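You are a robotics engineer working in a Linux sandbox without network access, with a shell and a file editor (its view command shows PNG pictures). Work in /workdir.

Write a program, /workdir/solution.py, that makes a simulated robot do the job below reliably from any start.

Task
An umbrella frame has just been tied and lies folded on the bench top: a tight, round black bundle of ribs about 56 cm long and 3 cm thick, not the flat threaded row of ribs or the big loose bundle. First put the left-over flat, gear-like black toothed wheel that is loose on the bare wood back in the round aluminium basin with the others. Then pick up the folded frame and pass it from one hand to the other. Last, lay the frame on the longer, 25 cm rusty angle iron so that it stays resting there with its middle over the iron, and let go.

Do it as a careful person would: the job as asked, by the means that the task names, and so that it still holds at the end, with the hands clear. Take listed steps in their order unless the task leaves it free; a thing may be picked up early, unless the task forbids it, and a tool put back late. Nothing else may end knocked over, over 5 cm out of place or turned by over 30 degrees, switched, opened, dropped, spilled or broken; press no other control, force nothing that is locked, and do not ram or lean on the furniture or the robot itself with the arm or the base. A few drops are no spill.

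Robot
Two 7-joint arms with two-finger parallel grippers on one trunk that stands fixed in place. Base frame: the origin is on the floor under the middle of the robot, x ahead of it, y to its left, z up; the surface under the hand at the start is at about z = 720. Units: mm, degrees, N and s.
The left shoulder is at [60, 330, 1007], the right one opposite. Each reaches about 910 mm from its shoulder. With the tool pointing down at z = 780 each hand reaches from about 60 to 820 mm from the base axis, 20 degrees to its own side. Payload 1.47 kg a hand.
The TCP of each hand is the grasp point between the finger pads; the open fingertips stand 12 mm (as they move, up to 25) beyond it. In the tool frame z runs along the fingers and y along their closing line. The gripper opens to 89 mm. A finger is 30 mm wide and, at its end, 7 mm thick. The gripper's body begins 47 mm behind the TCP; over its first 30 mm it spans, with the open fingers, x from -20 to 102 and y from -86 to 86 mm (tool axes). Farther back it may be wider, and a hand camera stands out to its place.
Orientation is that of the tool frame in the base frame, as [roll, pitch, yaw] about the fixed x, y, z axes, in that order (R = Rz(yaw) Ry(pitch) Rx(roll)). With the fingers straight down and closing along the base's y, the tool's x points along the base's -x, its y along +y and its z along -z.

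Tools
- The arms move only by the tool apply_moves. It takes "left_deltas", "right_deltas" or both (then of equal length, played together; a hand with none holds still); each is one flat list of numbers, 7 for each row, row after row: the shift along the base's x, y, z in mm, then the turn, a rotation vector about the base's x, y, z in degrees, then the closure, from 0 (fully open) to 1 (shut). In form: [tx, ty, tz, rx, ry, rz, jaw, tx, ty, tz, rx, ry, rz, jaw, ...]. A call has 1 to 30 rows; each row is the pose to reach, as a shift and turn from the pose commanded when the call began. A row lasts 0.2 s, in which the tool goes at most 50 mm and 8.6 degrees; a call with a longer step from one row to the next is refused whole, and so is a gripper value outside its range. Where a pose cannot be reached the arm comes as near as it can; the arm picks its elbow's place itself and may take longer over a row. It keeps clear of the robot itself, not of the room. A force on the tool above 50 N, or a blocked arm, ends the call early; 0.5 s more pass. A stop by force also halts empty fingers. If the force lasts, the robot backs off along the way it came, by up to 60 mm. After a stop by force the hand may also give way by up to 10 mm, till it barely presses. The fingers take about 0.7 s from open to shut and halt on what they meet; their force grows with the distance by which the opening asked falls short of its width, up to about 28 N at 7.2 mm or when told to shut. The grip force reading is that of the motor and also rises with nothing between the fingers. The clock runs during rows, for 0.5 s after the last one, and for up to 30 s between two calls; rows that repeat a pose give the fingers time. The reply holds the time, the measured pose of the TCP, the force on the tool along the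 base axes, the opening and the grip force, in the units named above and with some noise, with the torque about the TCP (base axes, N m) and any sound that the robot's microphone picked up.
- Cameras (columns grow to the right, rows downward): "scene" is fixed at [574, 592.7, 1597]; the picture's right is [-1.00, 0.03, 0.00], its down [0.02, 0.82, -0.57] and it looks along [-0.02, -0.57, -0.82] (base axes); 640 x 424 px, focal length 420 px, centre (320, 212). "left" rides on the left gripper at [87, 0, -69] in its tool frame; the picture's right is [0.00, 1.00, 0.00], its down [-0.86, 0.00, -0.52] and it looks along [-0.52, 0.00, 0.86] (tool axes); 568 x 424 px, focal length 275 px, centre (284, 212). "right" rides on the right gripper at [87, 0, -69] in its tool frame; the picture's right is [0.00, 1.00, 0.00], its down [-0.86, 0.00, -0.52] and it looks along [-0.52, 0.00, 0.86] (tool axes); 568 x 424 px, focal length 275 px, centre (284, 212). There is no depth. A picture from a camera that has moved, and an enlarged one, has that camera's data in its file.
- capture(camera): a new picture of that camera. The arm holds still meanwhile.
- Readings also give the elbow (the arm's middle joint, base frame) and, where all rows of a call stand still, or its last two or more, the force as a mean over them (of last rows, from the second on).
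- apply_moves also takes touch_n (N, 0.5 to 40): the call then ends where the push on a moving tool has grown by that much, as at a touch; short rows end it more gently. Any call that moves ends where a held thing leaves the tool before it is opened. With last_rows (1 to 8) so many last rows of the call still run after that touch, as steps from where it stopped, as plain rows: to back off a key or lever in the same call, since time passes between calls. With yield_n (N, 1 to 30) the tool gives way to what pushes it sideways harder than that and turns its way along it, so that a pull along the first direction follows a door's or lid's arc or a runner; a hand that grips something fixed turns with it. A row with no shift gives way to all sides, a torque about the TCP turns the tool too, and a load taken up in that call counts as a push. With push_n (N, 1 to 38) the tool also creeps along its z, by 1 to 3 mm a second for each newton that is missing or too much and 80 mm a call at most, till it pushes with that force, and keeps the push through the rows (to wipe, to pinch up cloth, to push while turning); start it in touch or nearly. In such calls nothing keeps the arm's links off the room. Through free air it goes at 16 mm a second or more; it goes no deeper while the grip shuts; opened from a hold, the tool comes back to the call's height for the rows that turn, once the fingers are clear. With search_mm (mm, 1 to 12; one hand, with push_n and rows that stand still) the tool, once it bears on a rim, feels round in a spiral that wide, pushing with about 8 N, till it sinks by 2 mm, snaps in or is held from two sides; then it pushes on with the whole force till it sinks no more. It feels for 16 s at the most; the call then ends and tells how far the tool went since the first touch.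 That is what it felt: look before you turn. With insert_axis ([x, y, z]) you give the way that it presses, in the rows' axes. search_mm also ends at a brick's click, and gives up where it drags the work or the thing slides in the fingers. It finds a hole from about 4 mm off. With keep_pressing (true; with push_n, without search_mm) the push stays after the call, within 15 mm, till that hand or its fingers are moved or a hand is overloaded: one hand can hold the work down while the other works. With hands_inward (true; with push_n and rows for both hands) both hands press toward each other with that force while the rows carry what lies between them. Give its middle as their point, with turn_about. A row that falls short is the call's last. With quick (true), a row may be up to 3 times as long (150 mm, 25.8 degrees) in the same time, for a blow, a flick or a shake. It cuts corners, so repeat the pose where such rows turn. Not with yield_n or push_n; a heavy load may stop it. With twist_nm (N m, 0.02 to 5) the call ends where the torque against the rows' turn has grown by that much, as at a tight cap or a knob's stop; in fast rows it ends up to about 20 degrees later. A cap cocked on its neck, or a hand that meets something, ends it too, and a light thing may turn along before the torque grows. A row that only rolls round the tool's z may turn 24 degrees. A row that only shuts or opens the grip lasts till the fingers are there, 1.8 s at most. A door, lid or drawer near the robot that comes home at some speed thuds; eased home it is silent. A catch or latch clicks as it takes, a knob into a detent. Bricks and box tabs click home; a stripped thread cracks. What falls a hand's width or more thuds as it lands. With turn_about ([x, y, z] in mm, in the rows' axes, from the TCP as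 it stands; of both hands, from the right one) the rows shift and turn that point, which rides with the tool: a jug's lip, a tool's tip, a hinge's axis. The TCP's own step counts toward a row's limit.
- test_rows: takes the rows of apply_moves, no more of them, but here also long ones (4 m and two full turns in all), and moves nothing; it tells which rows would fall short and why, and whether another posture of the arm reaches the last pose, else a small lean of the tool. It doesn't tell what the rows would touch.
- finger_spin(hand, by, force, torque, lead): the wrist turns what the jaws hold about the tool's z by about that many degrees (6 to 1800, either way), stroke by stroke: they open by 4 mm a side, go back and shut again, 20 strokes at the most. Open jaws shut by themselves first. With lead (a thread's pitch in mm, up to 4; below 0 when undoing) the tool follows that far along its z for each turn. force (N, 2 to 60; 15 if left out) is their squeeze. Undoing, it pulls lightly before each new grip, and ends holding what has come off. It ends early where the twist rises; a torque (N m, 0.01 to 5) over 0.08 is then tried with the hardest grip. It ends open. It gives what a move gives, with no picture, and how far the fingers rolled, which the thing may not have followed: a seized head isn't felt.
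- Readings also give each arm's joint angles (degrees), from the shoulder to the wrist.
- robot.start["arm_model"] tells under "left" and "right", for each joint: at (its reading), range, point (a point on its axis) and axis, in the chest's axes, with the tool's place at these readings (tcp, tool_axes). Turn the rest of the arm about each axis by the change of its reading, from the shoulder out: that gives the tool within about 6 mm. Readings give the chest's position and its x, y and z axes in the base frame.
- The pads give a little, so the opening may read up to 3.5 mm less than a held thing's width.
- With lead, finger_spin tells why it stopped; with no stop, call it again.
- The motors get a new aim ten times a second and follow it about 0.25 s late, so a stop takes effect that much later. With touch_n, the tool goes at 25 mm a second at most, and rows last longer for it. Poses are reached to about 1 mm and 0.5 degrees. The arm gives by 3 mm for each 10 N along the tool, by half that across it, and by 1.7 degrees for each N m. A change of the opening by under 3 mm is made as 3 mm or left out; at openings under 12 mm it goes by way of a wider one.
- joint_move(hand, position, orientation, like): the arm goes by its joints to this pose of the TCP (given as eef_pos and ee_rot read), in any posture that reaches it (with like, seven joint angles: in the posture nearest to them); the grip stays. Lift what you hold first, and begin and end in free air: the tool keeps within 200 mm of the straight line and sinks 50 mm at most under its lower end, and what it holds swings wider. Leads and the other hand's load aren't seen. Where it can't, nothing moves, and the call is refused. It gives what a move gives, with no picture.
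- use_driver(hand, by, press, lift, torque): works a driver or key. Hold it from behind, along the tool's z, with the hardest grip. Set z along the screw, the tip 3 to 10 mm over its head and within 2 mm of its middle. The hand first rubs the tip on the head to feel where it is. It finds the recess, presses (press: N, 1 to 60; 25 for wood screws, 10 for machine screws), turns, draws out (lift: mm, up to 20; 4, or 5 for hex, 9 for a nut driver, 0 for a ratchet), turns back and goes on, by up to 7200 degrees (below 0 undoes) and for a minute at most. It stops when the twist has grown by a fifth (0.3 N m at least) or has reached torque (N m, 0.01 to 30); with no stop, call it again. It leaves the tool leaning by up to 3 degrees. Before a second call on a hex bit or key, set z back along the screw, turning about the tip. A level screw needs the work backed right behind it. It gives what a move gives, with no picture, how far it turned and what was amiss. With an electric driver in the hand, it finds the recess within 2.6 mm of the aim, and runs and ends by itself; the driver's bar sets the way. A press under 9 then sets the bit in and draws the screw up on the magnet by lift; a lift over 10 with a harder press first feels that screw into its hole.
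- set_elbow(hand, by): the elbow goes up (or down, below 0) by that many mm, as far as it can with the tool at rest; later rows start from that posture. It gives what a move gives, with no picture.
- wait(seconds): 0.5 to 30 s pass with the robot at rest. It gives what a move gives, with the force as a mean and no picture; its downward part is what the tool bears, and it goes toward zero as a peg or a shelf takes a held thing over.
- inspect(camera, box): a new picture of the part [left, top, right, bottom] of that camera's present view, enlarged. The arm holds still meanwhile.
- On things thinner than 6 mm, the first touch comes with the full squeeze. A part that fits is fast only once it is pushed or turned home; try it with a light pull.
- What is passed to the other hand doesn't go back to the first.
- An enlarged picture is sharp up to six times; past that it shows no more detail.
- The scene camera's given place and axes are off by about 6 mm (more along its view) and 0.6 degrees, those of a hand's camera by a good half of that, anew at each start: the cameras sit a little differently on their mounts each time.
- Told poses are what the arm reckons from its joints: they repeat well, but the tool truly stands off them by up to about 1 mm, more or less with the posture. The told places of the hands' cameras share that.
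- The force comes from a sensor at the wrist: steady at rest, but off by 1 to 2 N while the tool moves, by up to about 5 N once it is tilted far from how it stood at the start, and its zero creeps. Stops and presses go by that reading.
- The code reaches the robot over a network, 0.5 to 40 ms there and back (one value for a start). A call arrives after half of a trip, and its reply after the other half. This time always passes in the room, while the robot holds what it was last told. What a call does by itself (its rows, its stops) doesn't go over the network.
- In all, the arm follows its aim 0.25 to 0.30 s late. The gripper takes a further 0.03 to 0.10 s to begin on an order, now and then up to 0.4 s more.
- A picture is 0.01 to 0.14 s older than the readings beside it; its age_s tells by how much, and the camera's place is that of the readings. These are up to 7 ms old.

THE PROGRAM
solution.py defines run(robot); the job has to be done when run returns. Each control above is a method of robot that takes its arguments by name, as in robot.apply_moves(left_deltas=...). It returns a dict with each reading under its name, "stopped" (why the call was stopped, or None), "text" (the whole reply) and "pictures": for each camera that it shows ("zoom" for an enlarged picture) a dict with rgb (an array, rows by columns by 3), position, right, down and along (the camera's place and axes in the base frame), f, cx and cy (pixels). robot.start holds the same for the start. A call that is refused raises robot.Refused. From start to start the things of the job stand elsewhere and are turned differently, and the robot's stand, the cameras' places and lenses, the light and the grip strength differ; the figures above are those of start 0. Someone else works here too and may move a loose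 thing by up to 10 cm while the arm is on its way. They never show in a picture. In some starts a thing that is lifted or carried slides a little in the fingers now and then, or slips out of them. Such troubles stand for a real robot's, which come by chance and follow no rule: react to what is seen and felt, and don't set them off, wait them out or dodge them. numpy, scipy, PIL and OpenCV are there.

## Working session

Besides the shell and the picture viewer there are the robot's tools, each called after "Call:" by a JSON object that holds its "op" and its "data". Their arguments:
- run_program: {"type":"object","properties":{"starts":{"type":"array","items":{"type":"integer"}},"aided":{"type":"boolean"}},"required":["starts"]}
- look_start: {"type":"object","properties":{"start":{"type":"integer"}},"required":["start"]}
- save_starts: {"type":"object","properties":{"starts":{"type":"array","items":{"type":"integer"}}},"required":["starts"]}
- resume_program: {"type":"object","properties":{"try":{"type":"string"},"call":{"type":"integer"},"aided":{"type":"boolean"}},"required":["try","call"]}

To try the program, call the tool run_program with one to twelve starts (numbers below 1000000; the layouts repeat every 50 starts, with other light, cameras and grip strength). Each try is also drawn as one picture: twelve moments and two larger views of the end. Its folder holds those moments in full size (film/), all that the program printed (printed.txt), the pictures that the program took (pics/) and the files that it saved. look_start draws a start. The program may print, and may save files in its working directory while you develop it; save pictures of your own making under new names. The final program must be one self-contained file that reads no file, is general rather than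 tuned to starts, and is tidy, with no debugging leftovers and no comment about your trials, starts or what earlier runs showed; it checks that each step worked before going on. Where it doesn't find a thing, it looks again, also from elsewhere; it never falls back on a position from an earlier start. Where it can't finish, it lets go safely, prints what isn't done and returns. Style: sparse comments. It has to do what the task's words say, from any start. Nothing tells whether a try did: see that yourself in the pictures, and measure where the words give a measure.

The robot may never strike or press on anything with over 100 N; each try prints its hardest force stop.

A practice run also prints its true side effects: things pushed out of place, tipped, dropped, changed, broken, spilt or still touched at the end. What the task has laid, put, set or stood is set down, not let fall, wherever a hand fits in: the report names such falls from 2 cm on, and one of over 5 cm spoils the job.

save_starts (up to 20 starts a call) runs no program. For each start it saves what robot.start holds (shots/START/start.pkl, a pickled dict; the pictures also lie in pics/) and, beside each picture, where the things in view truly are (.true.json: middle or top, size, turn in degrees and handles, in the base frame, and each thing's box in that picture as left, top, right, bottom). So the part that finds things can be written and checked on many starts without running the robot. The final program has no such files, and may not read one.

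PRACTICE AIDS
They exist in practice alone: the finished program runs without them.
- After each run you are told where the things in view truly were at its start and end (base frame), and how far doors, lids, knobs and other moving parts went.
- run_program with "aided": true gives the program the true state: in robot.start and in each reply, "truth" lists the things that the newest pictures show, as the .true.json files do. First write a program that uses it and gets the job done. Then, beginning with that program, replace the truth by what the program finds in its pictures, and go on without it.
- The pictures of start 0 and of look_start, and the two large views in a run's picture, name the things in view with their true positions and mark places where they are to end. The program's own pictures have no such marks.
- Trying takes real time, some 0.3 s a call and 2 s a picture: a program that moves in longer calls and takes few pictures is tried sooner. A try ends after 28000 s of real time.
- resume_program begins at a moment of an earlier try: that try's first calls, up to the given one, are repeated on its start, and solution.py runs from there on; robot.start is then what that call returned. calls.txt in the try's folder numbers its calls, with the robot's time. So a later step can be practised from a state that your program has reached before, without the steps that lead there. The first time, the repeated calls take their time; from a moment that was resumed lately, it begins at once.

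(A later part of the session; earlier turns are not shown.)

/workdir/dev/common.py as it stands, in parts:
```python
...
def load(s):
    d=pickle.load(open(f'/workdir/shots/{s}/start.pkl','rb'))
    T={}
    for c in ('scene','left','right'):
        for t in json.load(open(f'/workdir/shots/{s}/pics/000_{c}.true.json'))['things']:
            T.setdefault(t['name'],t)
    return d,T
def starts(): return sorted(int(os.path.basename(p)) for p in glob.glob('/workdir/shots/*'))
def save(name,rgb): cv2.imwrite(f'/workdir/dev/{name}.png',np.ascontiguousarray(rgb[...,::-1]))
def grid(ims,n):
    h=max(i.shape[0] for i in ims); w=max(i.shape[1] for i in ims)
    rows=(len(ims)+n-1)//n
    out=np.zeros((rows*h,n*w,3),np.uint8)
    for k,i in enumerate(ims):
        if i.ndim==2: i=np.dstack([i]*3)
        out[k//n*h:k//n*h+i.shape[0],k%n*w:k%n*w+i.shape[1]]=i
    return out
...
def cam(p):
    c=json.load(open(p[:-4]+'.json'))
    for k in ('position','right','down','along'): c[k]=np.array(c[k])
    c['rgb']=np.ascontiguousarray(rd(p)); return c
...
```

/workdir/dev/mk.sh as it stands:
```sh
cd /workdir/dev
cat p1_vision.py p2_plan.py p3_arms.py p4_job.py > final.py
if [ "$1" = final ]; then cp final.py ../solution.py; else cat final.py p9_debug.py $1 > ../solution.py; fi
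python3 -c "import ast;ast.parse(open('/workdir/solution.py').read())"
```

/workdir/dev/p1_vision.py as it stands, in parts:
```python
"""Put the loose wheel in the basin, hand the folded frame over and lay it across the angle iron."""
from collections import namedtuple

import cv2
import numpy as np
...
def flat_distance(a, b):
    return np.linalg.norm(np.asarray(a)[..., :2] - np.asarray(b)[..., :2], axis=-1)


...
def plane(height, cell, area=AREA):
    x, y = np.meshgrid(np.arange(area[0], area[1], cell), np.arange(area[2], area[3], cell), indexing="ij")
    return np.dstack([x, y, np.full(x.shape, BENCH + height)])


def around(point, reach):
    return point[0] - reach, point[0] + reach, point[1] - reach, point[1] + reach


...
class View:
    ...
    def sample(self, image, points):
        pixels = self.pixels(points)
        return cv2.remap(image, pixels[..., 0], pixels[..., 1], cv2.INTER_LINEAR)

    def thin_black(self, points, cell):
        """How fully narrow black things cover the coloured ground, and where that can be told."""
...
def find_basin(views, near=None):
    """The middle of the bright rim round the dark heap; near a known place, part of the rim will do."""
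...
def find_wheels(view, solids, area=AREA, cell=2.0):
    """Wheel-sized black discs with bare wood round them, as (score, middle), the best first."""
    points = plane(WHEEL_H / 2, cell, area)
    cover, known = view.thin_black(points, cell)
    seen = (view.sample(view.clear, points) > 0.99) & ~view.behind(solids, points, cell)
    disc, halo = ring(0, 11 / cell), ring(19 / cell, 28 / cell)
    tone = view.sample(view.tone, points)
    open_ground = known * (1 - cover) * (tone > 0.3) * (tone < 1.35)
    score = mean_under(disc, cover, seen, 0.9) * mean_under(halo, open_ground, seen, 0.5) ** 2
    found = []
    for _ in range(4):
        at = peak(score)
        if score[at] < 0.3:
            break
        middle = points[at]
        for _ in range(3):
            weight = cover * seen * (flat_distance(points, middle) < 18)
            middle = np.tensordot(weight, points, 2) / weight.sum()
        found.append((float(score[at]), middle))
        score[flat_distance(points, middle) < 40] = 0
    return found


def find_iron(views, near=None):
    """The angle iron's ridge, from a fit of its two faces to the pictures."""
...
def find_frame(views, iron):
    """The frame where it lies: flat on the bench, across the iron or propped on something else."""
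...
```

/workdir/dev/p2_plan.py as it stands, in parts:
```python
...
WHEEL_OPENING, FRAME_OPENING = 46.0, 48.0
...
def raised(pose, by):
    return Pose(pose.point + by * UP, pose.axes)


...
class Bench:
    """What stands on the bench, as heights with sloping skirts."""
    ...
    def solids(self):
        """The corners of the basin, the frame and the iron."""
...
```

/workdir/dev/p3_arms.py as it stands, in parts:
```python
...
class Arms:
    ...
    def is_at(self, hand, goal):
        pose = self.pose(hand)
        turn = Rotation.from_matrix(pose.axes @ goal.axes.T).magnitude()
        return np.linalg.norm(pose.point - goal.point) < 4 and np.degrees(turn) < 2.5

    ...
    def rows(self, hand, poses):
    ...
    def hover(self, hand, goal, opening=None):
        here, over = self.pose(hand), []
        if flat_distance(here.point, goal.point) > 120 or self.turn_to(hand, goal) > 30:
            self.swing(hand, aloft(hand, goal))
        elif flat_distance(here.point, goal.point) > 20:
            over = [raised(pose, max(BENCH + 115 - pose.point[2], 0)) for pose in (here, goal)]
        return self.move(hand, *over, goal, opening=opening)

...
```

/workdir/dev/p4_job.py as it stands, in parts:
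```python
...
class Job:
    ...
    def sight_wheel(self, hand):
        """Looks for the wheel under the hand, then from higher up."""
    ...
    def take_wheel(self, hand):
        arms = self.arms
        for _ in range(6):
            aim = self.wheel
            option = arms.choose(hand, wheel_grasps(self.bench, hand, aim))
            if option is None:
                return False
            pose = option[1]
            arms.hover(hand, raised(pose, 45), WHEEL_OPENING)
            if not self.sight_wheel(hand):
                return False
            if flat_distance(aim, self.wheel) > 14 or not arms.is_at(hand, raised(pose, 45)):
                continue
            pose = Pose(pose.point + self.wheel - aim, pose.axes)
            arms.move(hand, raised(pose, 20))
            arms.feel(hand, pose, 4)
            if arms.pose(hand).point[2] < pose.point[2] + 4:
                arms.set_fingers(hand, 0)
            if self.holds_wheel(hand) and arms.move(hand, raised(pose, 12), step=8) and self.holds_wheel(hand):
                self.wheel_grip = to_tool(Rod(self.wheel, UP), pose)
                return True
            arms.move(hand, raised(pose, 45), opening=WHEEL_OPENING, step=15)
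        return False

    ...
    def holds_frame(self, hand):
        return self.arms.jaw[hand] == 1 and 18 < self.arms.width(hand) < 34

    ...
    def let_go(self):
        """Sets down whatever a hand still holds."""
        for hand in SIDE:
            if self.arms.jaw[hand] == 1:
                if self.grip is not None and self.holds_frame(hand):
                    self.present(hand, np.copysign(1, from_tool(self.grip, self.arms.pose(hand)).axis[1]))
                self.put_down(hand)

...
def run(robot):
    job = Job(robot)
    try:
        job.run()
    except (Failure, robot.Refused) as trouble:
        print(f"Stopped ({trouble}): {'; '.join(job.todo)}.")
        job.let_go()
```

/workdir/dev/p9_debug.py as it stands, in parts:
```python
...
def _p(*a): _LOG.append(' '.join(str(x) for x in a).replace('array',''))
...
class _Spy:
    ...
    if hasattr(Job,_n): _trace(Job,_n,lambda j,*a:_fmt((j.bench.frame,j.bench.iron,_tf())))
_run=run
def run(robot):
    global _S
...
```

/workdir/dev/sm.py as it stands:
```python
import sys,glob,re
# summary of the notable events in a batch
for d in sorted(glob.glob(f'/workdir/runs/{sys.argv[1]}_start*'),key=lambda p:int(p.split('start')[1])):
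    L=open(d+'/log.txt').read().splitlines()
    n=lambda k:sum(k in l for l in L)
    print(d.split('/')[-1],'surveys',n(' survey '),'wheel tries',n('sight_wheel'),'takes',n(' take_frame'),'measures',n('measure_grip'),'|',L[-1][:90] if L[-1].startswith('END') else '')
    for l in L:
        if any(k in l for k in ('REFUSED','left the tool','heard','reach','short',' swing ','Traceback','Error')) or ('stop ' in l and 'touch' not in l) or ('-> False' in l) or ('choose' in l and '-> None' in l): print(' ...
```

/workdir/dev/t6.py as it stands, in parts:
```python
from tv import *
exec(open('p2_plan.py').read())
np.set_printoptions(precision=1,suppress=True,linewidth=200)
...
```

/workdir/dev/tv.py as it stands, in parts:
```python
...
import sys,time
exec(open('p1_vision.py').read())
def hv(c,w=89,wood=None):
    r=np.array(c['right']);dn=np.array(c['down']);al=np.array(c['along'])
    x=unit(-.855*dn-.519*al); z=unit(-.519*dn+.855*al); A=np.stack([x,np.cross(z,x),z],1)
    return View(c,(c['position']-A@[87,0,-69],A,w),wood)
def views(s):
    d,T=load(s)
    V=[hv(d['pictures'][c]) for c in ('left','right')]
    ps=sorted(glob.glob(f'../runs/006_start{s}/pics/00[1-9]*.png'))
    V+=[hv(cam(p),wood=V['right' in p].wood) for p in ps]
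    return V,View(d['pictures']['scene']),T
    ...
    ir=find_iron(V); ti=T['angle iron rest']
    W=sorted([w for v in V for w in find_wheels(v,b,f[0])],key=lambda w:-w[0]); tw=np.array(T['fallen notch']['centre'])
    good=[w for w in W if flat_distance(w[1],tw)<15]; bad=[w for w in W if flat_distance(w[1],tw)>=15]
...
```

```bash
cd /workdir/dev; python3 sm.py 025; for d in ../runs/025_*; do echo $(grep -h -E "^hollows" $d/log.txt) $(grep -h -m1 " release " $d/log.txt| cut -d'>' -f2) $(tail -1 $d/log.txt | grep -o "wheel.*"); done
```

```text
025_start11 surveys 3 wheel tries 2 takes 1 measures 3 | END across 10.6 along -0.5 z 760 skew -21 tilt 6 wheel r 100 z 776
025_start12 surveys 3 wheel tries 2 takes 1 measures 3 | END across -11.0 along 0.7 z 760 skew -5 tilt 6 wheel r 72 z 779
025_start20 surveys 4 wheel tries 7 takes 1 measures 3 | END across -5.8 along 9.4 z 760 skew 6 tilt 6 wheel r 59 z 780
      #14 t18 sight_wheel (left) -> False (([684.3, -61.9, 726.5]), [593.0, -46.0, 726.0])
      #14 t18 take_wheel (left) -> False
025_start21 surveys 4 wheel tries 3 takes 1 measures 3 | END across 8.5 along -3.5 z 760 skew 6 tilt 6 wheel r 81 z 774
      #20 t26 sight_wheel (left) -> False (([561.2, -70.9, 726.5]), [631.0, -88.0, 726.0])
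      #20 t26 take_wheel (left) -> False
025_start23 surveys 3 wheel tries 2 takes 1 measures 3 | END across -11.0 along 0.0 z 760 skew -7 tilt 5 wheel r 76 z 777
025_start24 surveys 3 wheel tries 1 takes 1 measures 3 | END across -8.9 along -4.7 z 760 skew -6 tilt 6 wheel r 82 z 781
025_start26 surveys 3 wheel tries 1 takes 1 measures 3 | END across -7.8 along -6.8 z 760 skew -5 tilt 6 wheel r 85 z 775
025_start58 surveys 3 wheel tries 3 takes 1 measures 3 | END across -15.0 along 0.2 z 760 skew -5 tilt 6 wheel r 95 z 775
      #15 stop stopped in row 2 (left hand): the held thing left the tool; the commanded pose is now the measured one [814.8, 102.6, 751.5] [319.9, -519.7, 1050.4] 0.0 88.8
hollows [648. 248. 780.] 237 ('53.7', ([ -8. , -93.5, 13.5])) median 58.5 True [-14.8 -96.8 851.7] wheel r 100 z 776
hollows [598. 254. 780.] 210 ('54.9', ([-66.5, -26. , 13.5])) median 57.8 True [-63.7 -27.9 851.3] wheel r 72 z 779
hollows [602. 300. 780.] 221 ('53.3', ([-17. , -57.5, 13.5])) median 57.0 True [-15.1 -57.6 850.9] wheel r 59 z 780
hollows [654. 250. 780.] 241 ('57.7', ([-75.5, -3.5, 13.5])) median 60.1 True [-79.9 -4.8 852.6] wheel r 81 z 774
hollows [552. 192. 780.] 174 ('59.6', ([-71. , -17. , 13.5])) median 63.1 True [-73.6 -19.4 852.6] wheel r 76 z 777
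hollows [598. 202. 780.] 86 ('60.3', ([-80. , -17. , 13.5])) median 63.3 True [-84.9 -16.9 852.4] wheel r 82 z 781
hollows [592. 204. 780.] 222 ('52.0', ([ -8. , -80. , 13.5])) median 56.3 True [-12.5 -80. 850.4] wheel r 85 z 775
hollows [650. 298. 780.] 250 ('56.4', ([ -8. , -93.5, 13.5])) median 60.0 True [-32.8 -82.9 848.4] wheel r 95 z 775
```

```bash
cd /workdir/dev; for s in 20 21 58; do echo == $s; awk '/take_frame|choose \(right\) -> \(... Pose.*1080/{exit} {print}' ../runs/025_start$s/log.txt | cut -c1-170 | grep -v set_fingers | head -24; done
```

```text
== 20
#8 t7 survey (fn) -> True (wheel [684.3 -61.9 726.5] basin [600. 296. 780.] frame Rod([ 439.1 -120.2  733.1] y89.9 e-0.0) iron Rod([ 689.3 -393.   748. ] y127.3 e0.0) fro
#9 t13 choose (left) -> (1.61 Pose([684.4 -61.9 749.6] [180.  16. 180.])) 
#11 t17 hover (left Pose([684.4 -61.9 794.6] [180.  16. 180.]) 46.00) -> True [  34.   56.   -0.   65.  -12.   45. -138.]
#14 t18 sight_wheel (left) -> False (([684.3, -61.9, 726.5]), [593.0, -46.0, 726.0])
#14 t18 take_wheel (left) -> False 
#23 t27 survey (fn) -> True (wheel [596.3 -45.  726.5] basin [600. 300. 780.] frame Rod([ 439.3 -120.1  733.1] y89.8 e0.0) iron Rod([ 690.8 -393.   748. ] y127.3 e0.0) fr
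#24 t34 choose (left) -> (0.00 Pose([596.3 -45.  746.4] [180.   0. 180.])) 
#26 t37 hover (left Pose([596.3 -45.  791.4] [180.   0. 180.]) 46.00) -> True [  34.   48.    1.   76.   -1.   56. -144.]
#29 t39 sight_wheel (left) -> True (([595.6, -43.7, 726.5]), [593.0, -46.0, 726.0])
#29 t39 choose (left) -> (0.00 Pose([595.6 -43.7 746.4] [180.   0. 180.])) 
#30 t40 hover (left Pose([595.6 -43.7 791.4] [180.   0. 180.]) 46.00) -> True [  34.   47.    1.   77.   -1.   56. -144.]
#33 t42 sight_wheel (left) -> True (([595.4, -44. , 726.5]), [593.0, -46.0, 726.0])
#33 t42 choose (left) -> (0.00 Pose([595.4 -44.  746.4] [180.   0. 180.])) 
#34 t44 hover (left Pose([595.4 -44.  791.4] [180.   0. 180.]) 46.00) -> True [  34.   47.    2.   77.   -1.   56. -145.]
#37 t46 sight_wheel (left) -> True (([595.4, -44.2, 726.5]), [593.0, -46.0, 726.0])
#37 t46 choose (left) -> (0.00 Pose([595.4 -44.2 746.4] [180.   0. 180.])) 
#38 t48 hover (left Pose([595.4 -44.2 791.4] [180.   0. 180.]) 46.00) -> True [  34.   47.    2.   77.   -1.   56. -144.]
#41 t49 sight_wheel (left) -> True (([595.4, -44.7, 726.5]), [593.0, -46.0, 726.0])
#41 t49 choose (left) -> (0.00 Pose([595.4 -44.7 746.4] [180.   0. 180.])) 
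#42 t51 hover (left Pose([595.4 -44.7 791.4] [180.   0. 180.]) 46.00) -> True [  35.   47.    0.   77.   -0.   56. -145.]
#45 t53 sight_wheel (left) -> True (([595. , -44.6, 726.5]), [593.0, -46.0, 726.0])
#45 t53 choose (left) -> (0.00 Pose([595.  -44.6 746.4] [180.   0. 180.])) 
#46 t54 hover (left Pose([595.  -44.6 791.4] [180.   0. 180.]) 46.00) -> True [  35.   48.    0.   77.   -0.   56. -145.]
#47 t54 sight_wheel (left) -> True (([595.4, -44.1, 726.5]), [593.0, -46.0, 726.0])
== 21
#8 t8 survey (fn) -> True (wheel [559.6 -73.9 726.5] basin [652. 248. 780.] frame Rod([ 498.3 -247.9  732.5] y87.1 e0.0) iron Rod([ 624.4 -374.3  748. ] y117.1 e0.0) fron
#9 t14 choose (left) -> (0.00 Pose([559.6 -73.9 746.4] [180.   0. 180.])) 
#11 t18 hover (left Pose([559.6 -73.9 791.4] [180.   0. 180.]) 46.00) -> True [  38.   45.    1.   82.   -1.   54. -141.]
#12 t18 sight_wheel (left) -> True (([561.2, -70.9, 726.5]), [557.0, -72.0, 726.0])
#16 t24 choose (left) -> (0.00 Pose([561.2 -70.9 746.4] [180.   0. 180.])) 
#17 t24 hover (left Pose([561.2 -70.9 791.4] [180.   0. 180.]) 46.00) -> True [  38.   45.    0.   81.    0.   54. -141.]
#20 t26 sight_wheel (left) -> False (([561.2, -70.9, 726.5]), [631.0, -88.0, 726.0])
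#20 t26 take_wheel (left) -> False 
#29 t35 survey (fn) -> True (wheel [636.3 -90.8 726.5] basin [652. 248. 780.] frame Rod([ 498.4 -248.   732.7] y87.0 e0.0) iron Rod([ 624.  -374.6  748. ] y117.2 e0.0) fr
#30 t42 choose (left) -> (0.53 Pose([636.3 -90.8 748.3] [180.   8. 180.])) 
#32 t46 hover (left Pose([636.3 -90.8 793.3] [180.   8. 180.]) 46.00) -> True [  37.   56.    1.   62.   -7.   55. -139.]
#33 t46 sight_wheel (left) -> True (([635.1, -86.7, 726.5]), [631.0, -88.0, 726.0])
#37 t52 take_wheel (left) -> True 
#38 t52 choose (left fn) -> (0.03 Pose([652.  248.  799.9] [ 180.    0. -160.])) 
hollows [654. 250. 780.] 241 ('57.7', ([-75.5,  -3.5,  13.5])) median 60.1
#42 t58 choose (left) -> (57.669567 Pose([578.5 246.5 801.8] [ 180.    8. -160.])) 
#48 t67 release (left) -> True [-79.9  -4.8 852.6]
#48 t67 set_wheel_down (left) -> True 
#57 t76 survey (fn) -> True (wheel None basin [652. 248. 780.] frame Rod([ 498.6 -248.2  732.6] y87.1 e0.0) iron Rod([ 624.6 -374.1  748. ] y117.3 e0.0) front 308.00)
#57 t76 choose (left) -> (0.00 Pose([ 502.2 -178.3  746.9] [180.  -0.  87.])) 
#57 t76 choose (right) -> (1.12 Pose([ 300. -400. 1080.] [-180.   10. -143.])) 
#60 t94 hover (left Pose([ 502.2 -178.3  791.9] [180.  -0.  87.]) 48.00) -> True [ 50.  52.  -2.  68.   1.  60. 135.]
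== 58
#8 t8 survey (fn) -> True (wheel [819.8  99.3 726.5] basin [648. 296. 780.] frame Rod([ 489.8 -118.9  732.1] y90.1 e0.0) iron Rod([ 642.  -210.5  748. ] y35.6 e0.0) front
#9 t15 choose (left) -> (8.11 Pose([817.4  98.9 750.6] [-180.   30. -170.])) 
#11 t19 hover (left Pose([817.4  98.9 795.6] [-180.   30. -170.]) 46.00) -> True [  20.   63.   -2.   59.  -23.   35. -134.]
#12 t19 sight_wheel (left) -> True (([817.8, 103.7, 726.5]), [822.0, 105.0, 726.0])
   #15 stop stopped in row 2 (left hand): the held thing left the tool; the commanded pose is now the measured one [814.8, 102.6, 751.5] [319.9, -519.7, 1050.4] 0.0 88.8
#16 t25 choose (left) -> (4.83 Pose([816.6 104.2 750.3] [180. -23. -20.])) 
#19 t31 hover (left Pose([816.6 104.2 795.3] [180. -23. -20.]) 46.00) -> True [17. 63. -1. 56.  3. 38. -6.]
#20 t31 sight_wheel (left) -> True (([834.7, 117.9, 726.5]), [833.0, 116.0, 726.0])
#20 t31 choose (left) -> (7.90 Pose([832.4 118.8 750.6] [180. -30. -20.])) 
#21 t34 hover (left Pose([832.4 118.8 795.6] [180. -30. -20.]) 46.00) -> True [14. 62.  1. 61.  4. 27. -9.]
#22 t34 sight_wheel (left) -> True (([834.1, 118.6, 726.5]), [833.0, 116.0, 726.0])
#26 t40 take_wheel (left) -> True 
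#27 t40 choose (left fn) -> (0.00 Pose([648.  296.  799.9] [180.   0. -20.])) 
hollows [650. 298. 780.] 250 ('56.4', ([ -8. , -93.5,  13.5])) median 60.0
#31 t45 choose (left) -> (56.439972 Pose([639.7 205.3 804.1] [-180.  -30.  -20.])) 
#37 t55 release (left) -> True [-32.8 -82.9 848.4]
#37 t55 set_wheel_down (left) -> True 
#46 t64 survey (fn) -> True (wheel None basin [648. 296. 780.] frame Rod([ 489.9 -118.5  732.3] y90.1 e0.0) iron Rod([ 641.2 -210.9  748. ] y35.6 e0.0) front 304.00)
#46 t64 choose (left) -> (0.00 Pose([489.7 -48.5 746.9] [-180.   -0.   90.])) 
#46 t64 choose (right) -> (1.23 Pose([ 300. -300. 1080.] [-180.   10. -136.])) 
#49 t82 hover (left Pose([489.7 -48.5 791.9] [-180.   -0.   90.]) 48.00) -> True [ 43.  32.  -1. 103.   1.  45. 131.]
```

```bash
cd /workdir/dev; ls ../runs/025_start20/pics | grep png | tr '\n' ' '; cat > t16.py <<'E'
from tv import *
np.set_printoptions(precision=1,suppress=True,linewidth=200)
d='../runs/025_start20/pics/'
ps=sorted(glob.glob(d+'*left.png')); wood=hv(cam(ps[1])).wood
ims=[]
for p in ps[3:5]+ps[7:9]:
    c=cam(p); v=hv(c,46,wood); w=np.array([593.,-46,726])
    print(p,[(round(s,2),m[:2]) for s,m in find_wheels(v,[],around(w,170),1.0)])
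    P=plane(6.5,1,around(w,100)); cover,known=v.thin_black(P,1); tone=v.sample(v.tone,P)
    ims+=[cv2.resize(c['rgb'],(400,300)),cv2.resize((np.dstack([cover,(tone<1.35)&(tone>.3),known])*255).astype(np.uint8),(300,300))]
save('g0',grid(ims,4))
E
python3 t16.py
```

```text
000_left.png 000_right.png 000_scene.png 003_left.png 004_right.png 008_left.png 009_right.png 014_left.png 017_left.png 022_left.png 023_right.png 026_left.png 027_right.png 032_left.png 035_left.png 037_left.png 039_left.png 042_left.png 044_left.png 046_left.png 049_left.png 051_left.png 053_left.png 056_left.png 064_left.png 067_left.png 079_left.png 080_right.png 084_left.png 085_right.png 091_left.png 092_right.png 099_right.png 114_left.png 115_right.png 118_left.png 127_left.png 128_right.png 132_left.png 133_right.png ../runs/025_start20/pics/014_left.png []
../runs/025_start20/pics/017_left.png []
../runs/025_start20/pics/032_left.png [(0.38, array([594.9, -44.3]))]
../runs/025_start20/pics/035_left.png [(0.94, array([595.6, -43.7]))]
```

View /workdir/dev/g0.png

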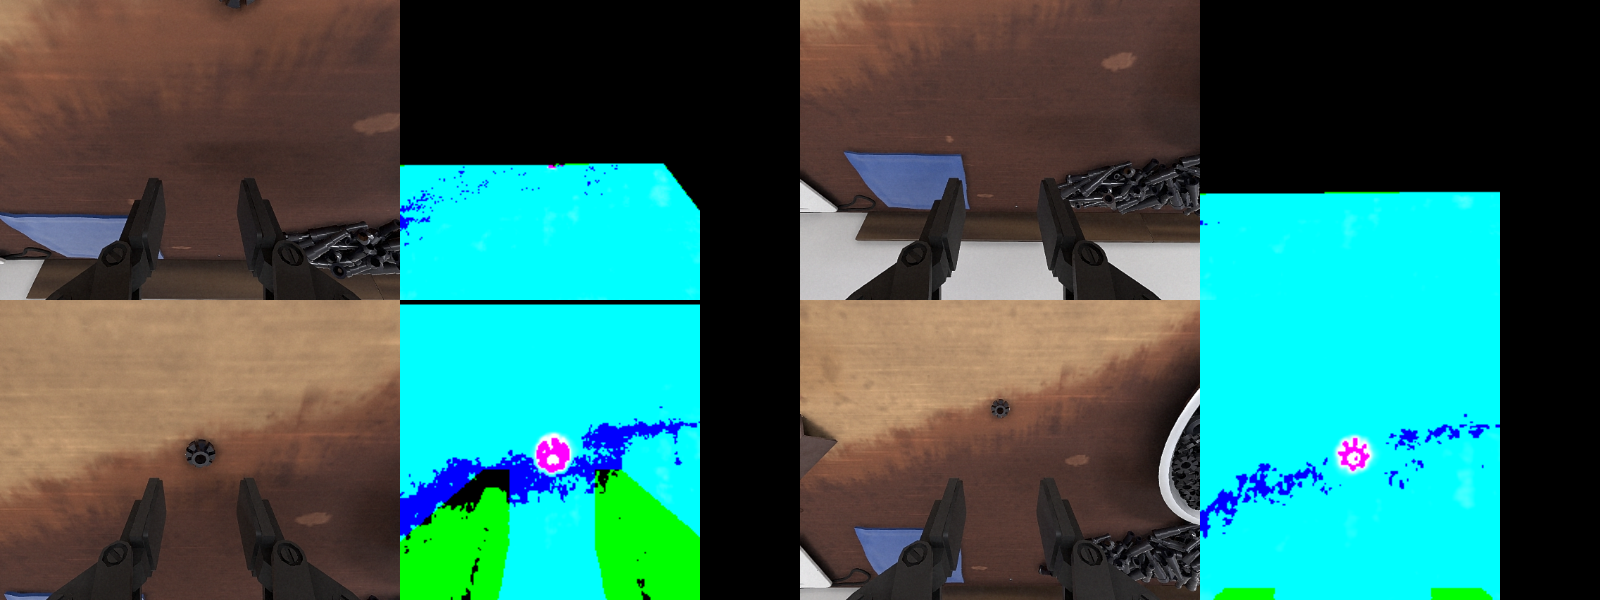

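```bash
cd /workdir/dev; cat > t17.py <<'E'
from tv import *
from multiprocessing import Pool
src=open('p1_vision.py').read()
exec(open('p2_plan.py').read())
def job(a):
    s,lim=a
    g={}; exec(src.replace('(tone < 1.35)','(tone < %s)'%lim),g)
    V,S,T=views(s); B=Bench(); B.basin=find_basin(V); B.iron=find_iron(V); B.frame=find_frame(V,B.iron)
    W=sorted([w for v in V[2:] for w in g['find_wheels'](v,B.solids())],key=lambda w:-w[0]); tw=np.array(T['fallen notch']['centre'])
    good=[round(w[0],2) for w in W if flat_distance(w[1],tw)<15]; bad=[w for w in W if flat_distance(w[1],tw)>=15]
    tones=np.concatenate([v.sample(v.tone,P)[(v.sample(v.clear,P)>.99)] for v in V for P in [plane(0,4,(450,800,-150,20))]])
    return good[:1],(round(bad[0][0],2),(bad[0][1]-B.basin)[:2].round().tolist()) if bad else None,round(float(np.percentile(tones,99.5)),2)
with Pool(8) as p:
    A=p.map(job,[(s,1.35) for s in starts()]); B=p.map(job,[(s,1.8) for s in starts()])
for s,a,b in zip(starts(),A,B): print(s,a[0],b[0],a[1],b[1],a[2])
E
nproc; python3 t17.py
```

```text
2
0 [0.98] [0.98] (0.64, [-159.0, 132.0]) (0.64, [-159.0, 132.0]) 1.39
1 [] [] None None 1.38
2 [0.98] [0.98] (0.64, [-159.0, 126.0]) (0.64, [-159.0, 126.0]) 1.34
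3 [] [] None None 1.37
4 [0.98] [0.98] (0.63, [-158.0, 136.0]) (0.63, [-158.0, 136.0]) 1.4
5 [0.96] [0.96] (0.66, [-160.0, 139.0]) (0.66, [-160.0, 139.0]) 1.39
6 [0.99] [0.99] (0.64, [-161.0, 135.0]) (0.64, [-161.0, 135.0]) 1.36
7 [] [] None None 1.39
8 [0.99] [0.99] (0.62, [-160.0, 130.0]) (0.62, [-160.0, 130.0]) 1.42
9 [0.95] [0.95] (0.66, [-160.0, 135.0]) (0.66, [-160.0, 135.0]) 1.3
10 [] [] None None 1.36
11 [] [] None None 1.38
12 [0.98] [0.98] (0.65, [-157.0, 138.0]) (0.65, [-157.0, 138.0]) 1.36
13 [0.97] [0.97] (0.62, [-157.0, 131.0]) (0.62, [-157.0, 131.0]) 1.4
14 [] [] None None 1.34
15 [0.94] [0.94] (0.64, [-157.0, 134.0]) (0.64, [-157.0, 134.0]) 1.36
16 [] [] None None 1.4
17 [] [] None None 1.35
18 [] [] None None 1.39
19 [0.97] [0.97] (0.66, [-159.0, 133.0]) (0.66, [-159.0, 133.0]) 1.33
20 [] [] None None 1.41
21 [] [] None None 1.4
22 [] [] None None 1.34
23 [] [] None None 1.4
24 [] [] None None 1.41
25 [0.97] [0.97] (0.66, [-161.0, 130.0]) (0.66, [-161.0, 130.0]) 1.33
26 [] [] None None 1.4
27 [] [] None None 1.34
28 [] [] None None 1.34
29 [] [] None None 1.38
```

```bash
cd /workdir/dev; sed -i 's/(tone < 1.35)/(tone < 1.7)/' p1_vision.py; cat > t17.py <<'E'
from tv import *
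from multiprocessing import Pool
exec(open('p2_plan.py').read())
def job(d):
    s=int(d.split('start')[1]); T=load(s%50)[1]
    ps=sorted(glob.glob(d+'/pics/*t.png'))[2:]; wood={}; V=[]
    for p in ps:
        c=cam(p); h=p.split('_')[-1]
        if c['position'][2]>1090 and abs(c['along'][2]+.855)<.02:
            v=hv(c,89,wood.get(h)); wood[h]=v.wood; V.append(v)
    B=Bench(); B.basin=find_basin(V[:4]); B.iron=find_iron(V[:4]); B.frame=find_frame(V[:4],B.iron)
    tw=np.array(T['fallen notch']['centre'])
    W=sorted([w for v in V[:4] for w in find_wheels(v,B.solids())],key=lambda w:-w[0])
    good=[round(w[0],2) for w in W if flat_distance(w[1],tw)<15]; bad=[(round(w[0],2),(w[1]-B.basin)[:2].round().tolist()) for w in W if flat_distance(w[1],tw)>=15]
    return s,good,bad[:3]
with Pool(2) as p:
    for r in p.map(job,sorted(glob.glob('../runs/016_*')+glob.glob('../runs/023_*')+glob.glob('../runs/025_*'))): print(*r)
E
python3 t17.py
```

```text
1 [0.98, 0.98, 0.98, 0.94] [(0.66, [-160.0, 127.0]), (0.47, [-253.0, -323.0]), (0.46, [373.0, -226.0])]
10 [0.99, 0.96, 0.96, 0.95] [(0.67, [-158.0, 135.0]), (0.49, [-251.0, -332.0]), (0.43, [-257.0, -325.0])]
22 [0.97, 0.95, 0.94] [(0.64, [-159.0, 136.0]), (0.46, [-257.0, -324.0]), (0.43, [368.0, -241.0])]
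3 [0.99, 0.98, 0.96, 0.93] [(0.66, [-160.0, 133.0]), (0.47, [-254.0, -326.0]), (0.44, [4.0, 288.0])]
5 [0.96, 0.83] [(0.64, [-160.0, 139.0]), (0.62, [-257.0, -343.0]), (0.47, [-258.0, -324.0])]
6 [0.99, 0.96, 0.93] [(0.64, [-160.0, 133.0]), (0.48, [-259.0, -326.0]), (0.45, [6.0, 291.0])]
7 [0.98, 0.9] [(0.65, [-156.0, 133.0]), (0.63, [-154.0, 132.0]), (0.43, [-257.0, -319.0])]
8 [0.99, 0.96, 0.93] [(0.62, [-160.0, 130.0]), (0.62, [-162.0, 134.0]), (0.48, [-258.0, -327.0])]
11 [0.98, 0.93, 0.91, 0.9] [(0.64, [-159.0, 132.0]), (0.63, [-159.0, 135.0]), (0.42, [-261.0, -324.0])]
12 [0.98, 0.97, 0.97, 0.94] [(0.66, [-158.0, 137.0]), (0.65, [-257.0, -343.0]), (0.48, [-255.0, -326.0])]
14 [0.98, 0.98, 0.96, 0.95] [(0.65, [-157.0, 136.0]), (0.63, [-159.0, 134.0]), (0.47, [-257.0, -329.0])]
15 [0.94] [(0.64, [-158.0, 132.0]), (0.46, [389.0, -671.0]), (0.45, [-257.0, -328.0])]
16 [0.97, 0.95, 0.95, 0.93] [(0.66, [-160.0, 132.0]), (0.47, [-256.0, -323.0]), (0.44, [376.0, -655.0])]
17 [0.93, 0.93, 0.92] [(0.64, [-158.0, 133.0]), (0.46, [-259.0, -325.0]), (0.46, [278.0, -995.0])]
18 [0.89] [(0.64, [-161.0, 137.0]), (0.45, [-259.0, -326.0]), (0.45, [384.0, -663.0])]
58 [0.99, 0.98, 0.97] [(0.64, [-160.0, 136.0]), (0.62, [-163.0, 132.0]), (0.45, [-259.0, -330.0])]
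11 [0.98, 0.94, 0.91, 0.91] [(0.63, [-159.0, 135.0]), (0.63, [-159.0, 132.0]), (0.44, [-261.0, -327.0])]
12 [0.98, 0.97, 0.97, 0.94] [(0.67, [-158.0, 133.0]), (0.66, [-255.0, -347.0]), (0.48, [-254.0, -330.0])]
20 [0.98, 0.98, 0.98, 0.97] [(0.64, [-161.0, 134.0]), (0.47, [390.0, -666.0]), (0.46, [-256.0, -327.0])]
21 [0.97, 0.97, 0.95, 0.89] [(0.65, [-158.0, 134.0]), (0.64, [-160.0, 134.0]), (0.45, [-259.0, -330.0])]
23 [0.98, 0.9] [(0.66, [-162.0, 134.0]), (0.48, [275.0, -973.0]), (0.44, [178.0, -720.0])]
24 [0.99, 0.98, 0.97, 0.96] [(0.66, [-159.0, 134.0]), (0.49, [-255.0, -329.0]), (0.42, [-255.0, -331.0])]
26 [0.98, 0.95, 0.92, 0.76] [(0.66, [-161.0, 135.0]), (0.51, [-255.0, -345.0]), (0.44, [-255.0, -324.0])]
58 [0.99, 0.99, 0.97] [(0.65, [-159.0, 141.0]), (0.62, [-163.0, 136.0]), (0.52, [165.0, -206.0])]
```

```bash
cd /workdir/dev; python3 - <<'E'
s=open('p4_job.py').read()
s=s.replace('''            arms.hover(hand, raised(pose, 45), WHEEL_OPENING)
            if not self.sight_wheel(hand):
                return False
            if flat_distance(aim, self.wheel) > 14 or not arms.is_at(hand, raised(pose, 45)):
                continue
''','''            arrived = arms.hover(hand, raised(pose, 45), WHEEL_OPENING)
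            if not self.sight_wheel(hand):
                return False
            if flat_distance(aim, self.wheel) > 14 or not arrived:
                continue
''')
s=s.replace('''    except (Failure, robot.Refused) as trouble:
        print(f"Stopped ({trouble}): {'; '.join(job.todo)}.")
        job.let_go()''','''    except Exception as trouble:
        print(f"Stopped ({trouble}): {'; '.join(job.todo)}.")
        with suppress(robot.Refused):
            job.let_go()''')
open('p4_job.py','w').write(s)
s=open('p1_vision.py').read()
s=s.replace("from collections import namedtuple\n","from collections import namedtuple\nfrom contextlib import suppress\n")
open('p1_vision.py','w').write(s)
s=open('p9_debug.py').read()
s=s.replace("_run=run\n","""_jr=Job.run
def _jrun(self):
    global _J
    _J=self
    try: _jr(self)
    except Failure: raise
    except Exception: _p(traceback.format_exc()); print(traceback.format_exc()[-600:]); raise
Job.run=_jrun
_run=run
""")
open('p9_debug.py','w').write(s)
E
cat > e_drop.py <<'E'
# dev only: open the fingers once in the middle of a carry, to practise the recovery
import random
_real=_Spy.__getattr__
_D={'n':0,'k':None,'done':False}
def _ga(s,name):
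    f=_real(s,name)
    if name!='apply_moves': return f
    def call(**kw):
        key=[k for k in kw if k.endswith('_deltas')][0]; hand=key.split('_')[0]; rows=np.array(kw[key]).reshape(-1,7)
        if _D['k'] is None:
            random.seed(int(sum(s.start['left_eef_pos'])*10)+SEED); _D['k']=random.choice(KS); _D['part']=random.random()
        if not _D['done'] and _J.grip is not None and _J.holds_frame(hand) and rows[0,6]==1 and len(rows)>5 and 'touch_n' not in kw and hand==HAND:
            _D['n']+=1
            if _D['n']>=_D['k']:
                _D['done']=True; m=max(2,int(len(rows)*_D['part']))
                f(**{key:rows[:m].ravel().tolist()})
                f(**{key:[0,0,0,0,0,0,.5]*2})
                r=dict(f(**{key:[0,0,0,0,0,0,1]*4})); r['stopped']='INJECTED drop'
                _p('   INJECTED',hand,_D,m,len(rows),r[hand+'_eef_pos'],r[hand+'_ee_rot']); return r
        return f(**kw)
    return call
_Spy.__getattr__=_ga
SEED=0; HAND='right'; KS=[1,1,2]
E
sh mk.sh e_drop.py; grep -h -E "carry|choose \(right fn|pass_frame" ../runs/025_start11/log.txt | cut -c1-200
```

```text
#49 t77 carry (left Rod([ 491.9 -169.5  795. ] y-90.0 e0.0)) -> True (([ 45.,  36.,  -1.,  92.,   1.,  51., 134.]), 26.1)
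#57 t91 pass_frame (left) -> True 
#58 t91 choose (right fn) -> (1.62 Pose([ 765.4 -492.5  769.6] [-172.   -6.  -64.]) (0 -20 -1) -1 -8) 
#61 t99 carry (right Rod([ 735.8 -429.6  795.1] y115.5 e-5.8) -8) -> True (([-16.,  55.,   5.,  64.,  -4.,  51.,  53.]), 25.5)
```

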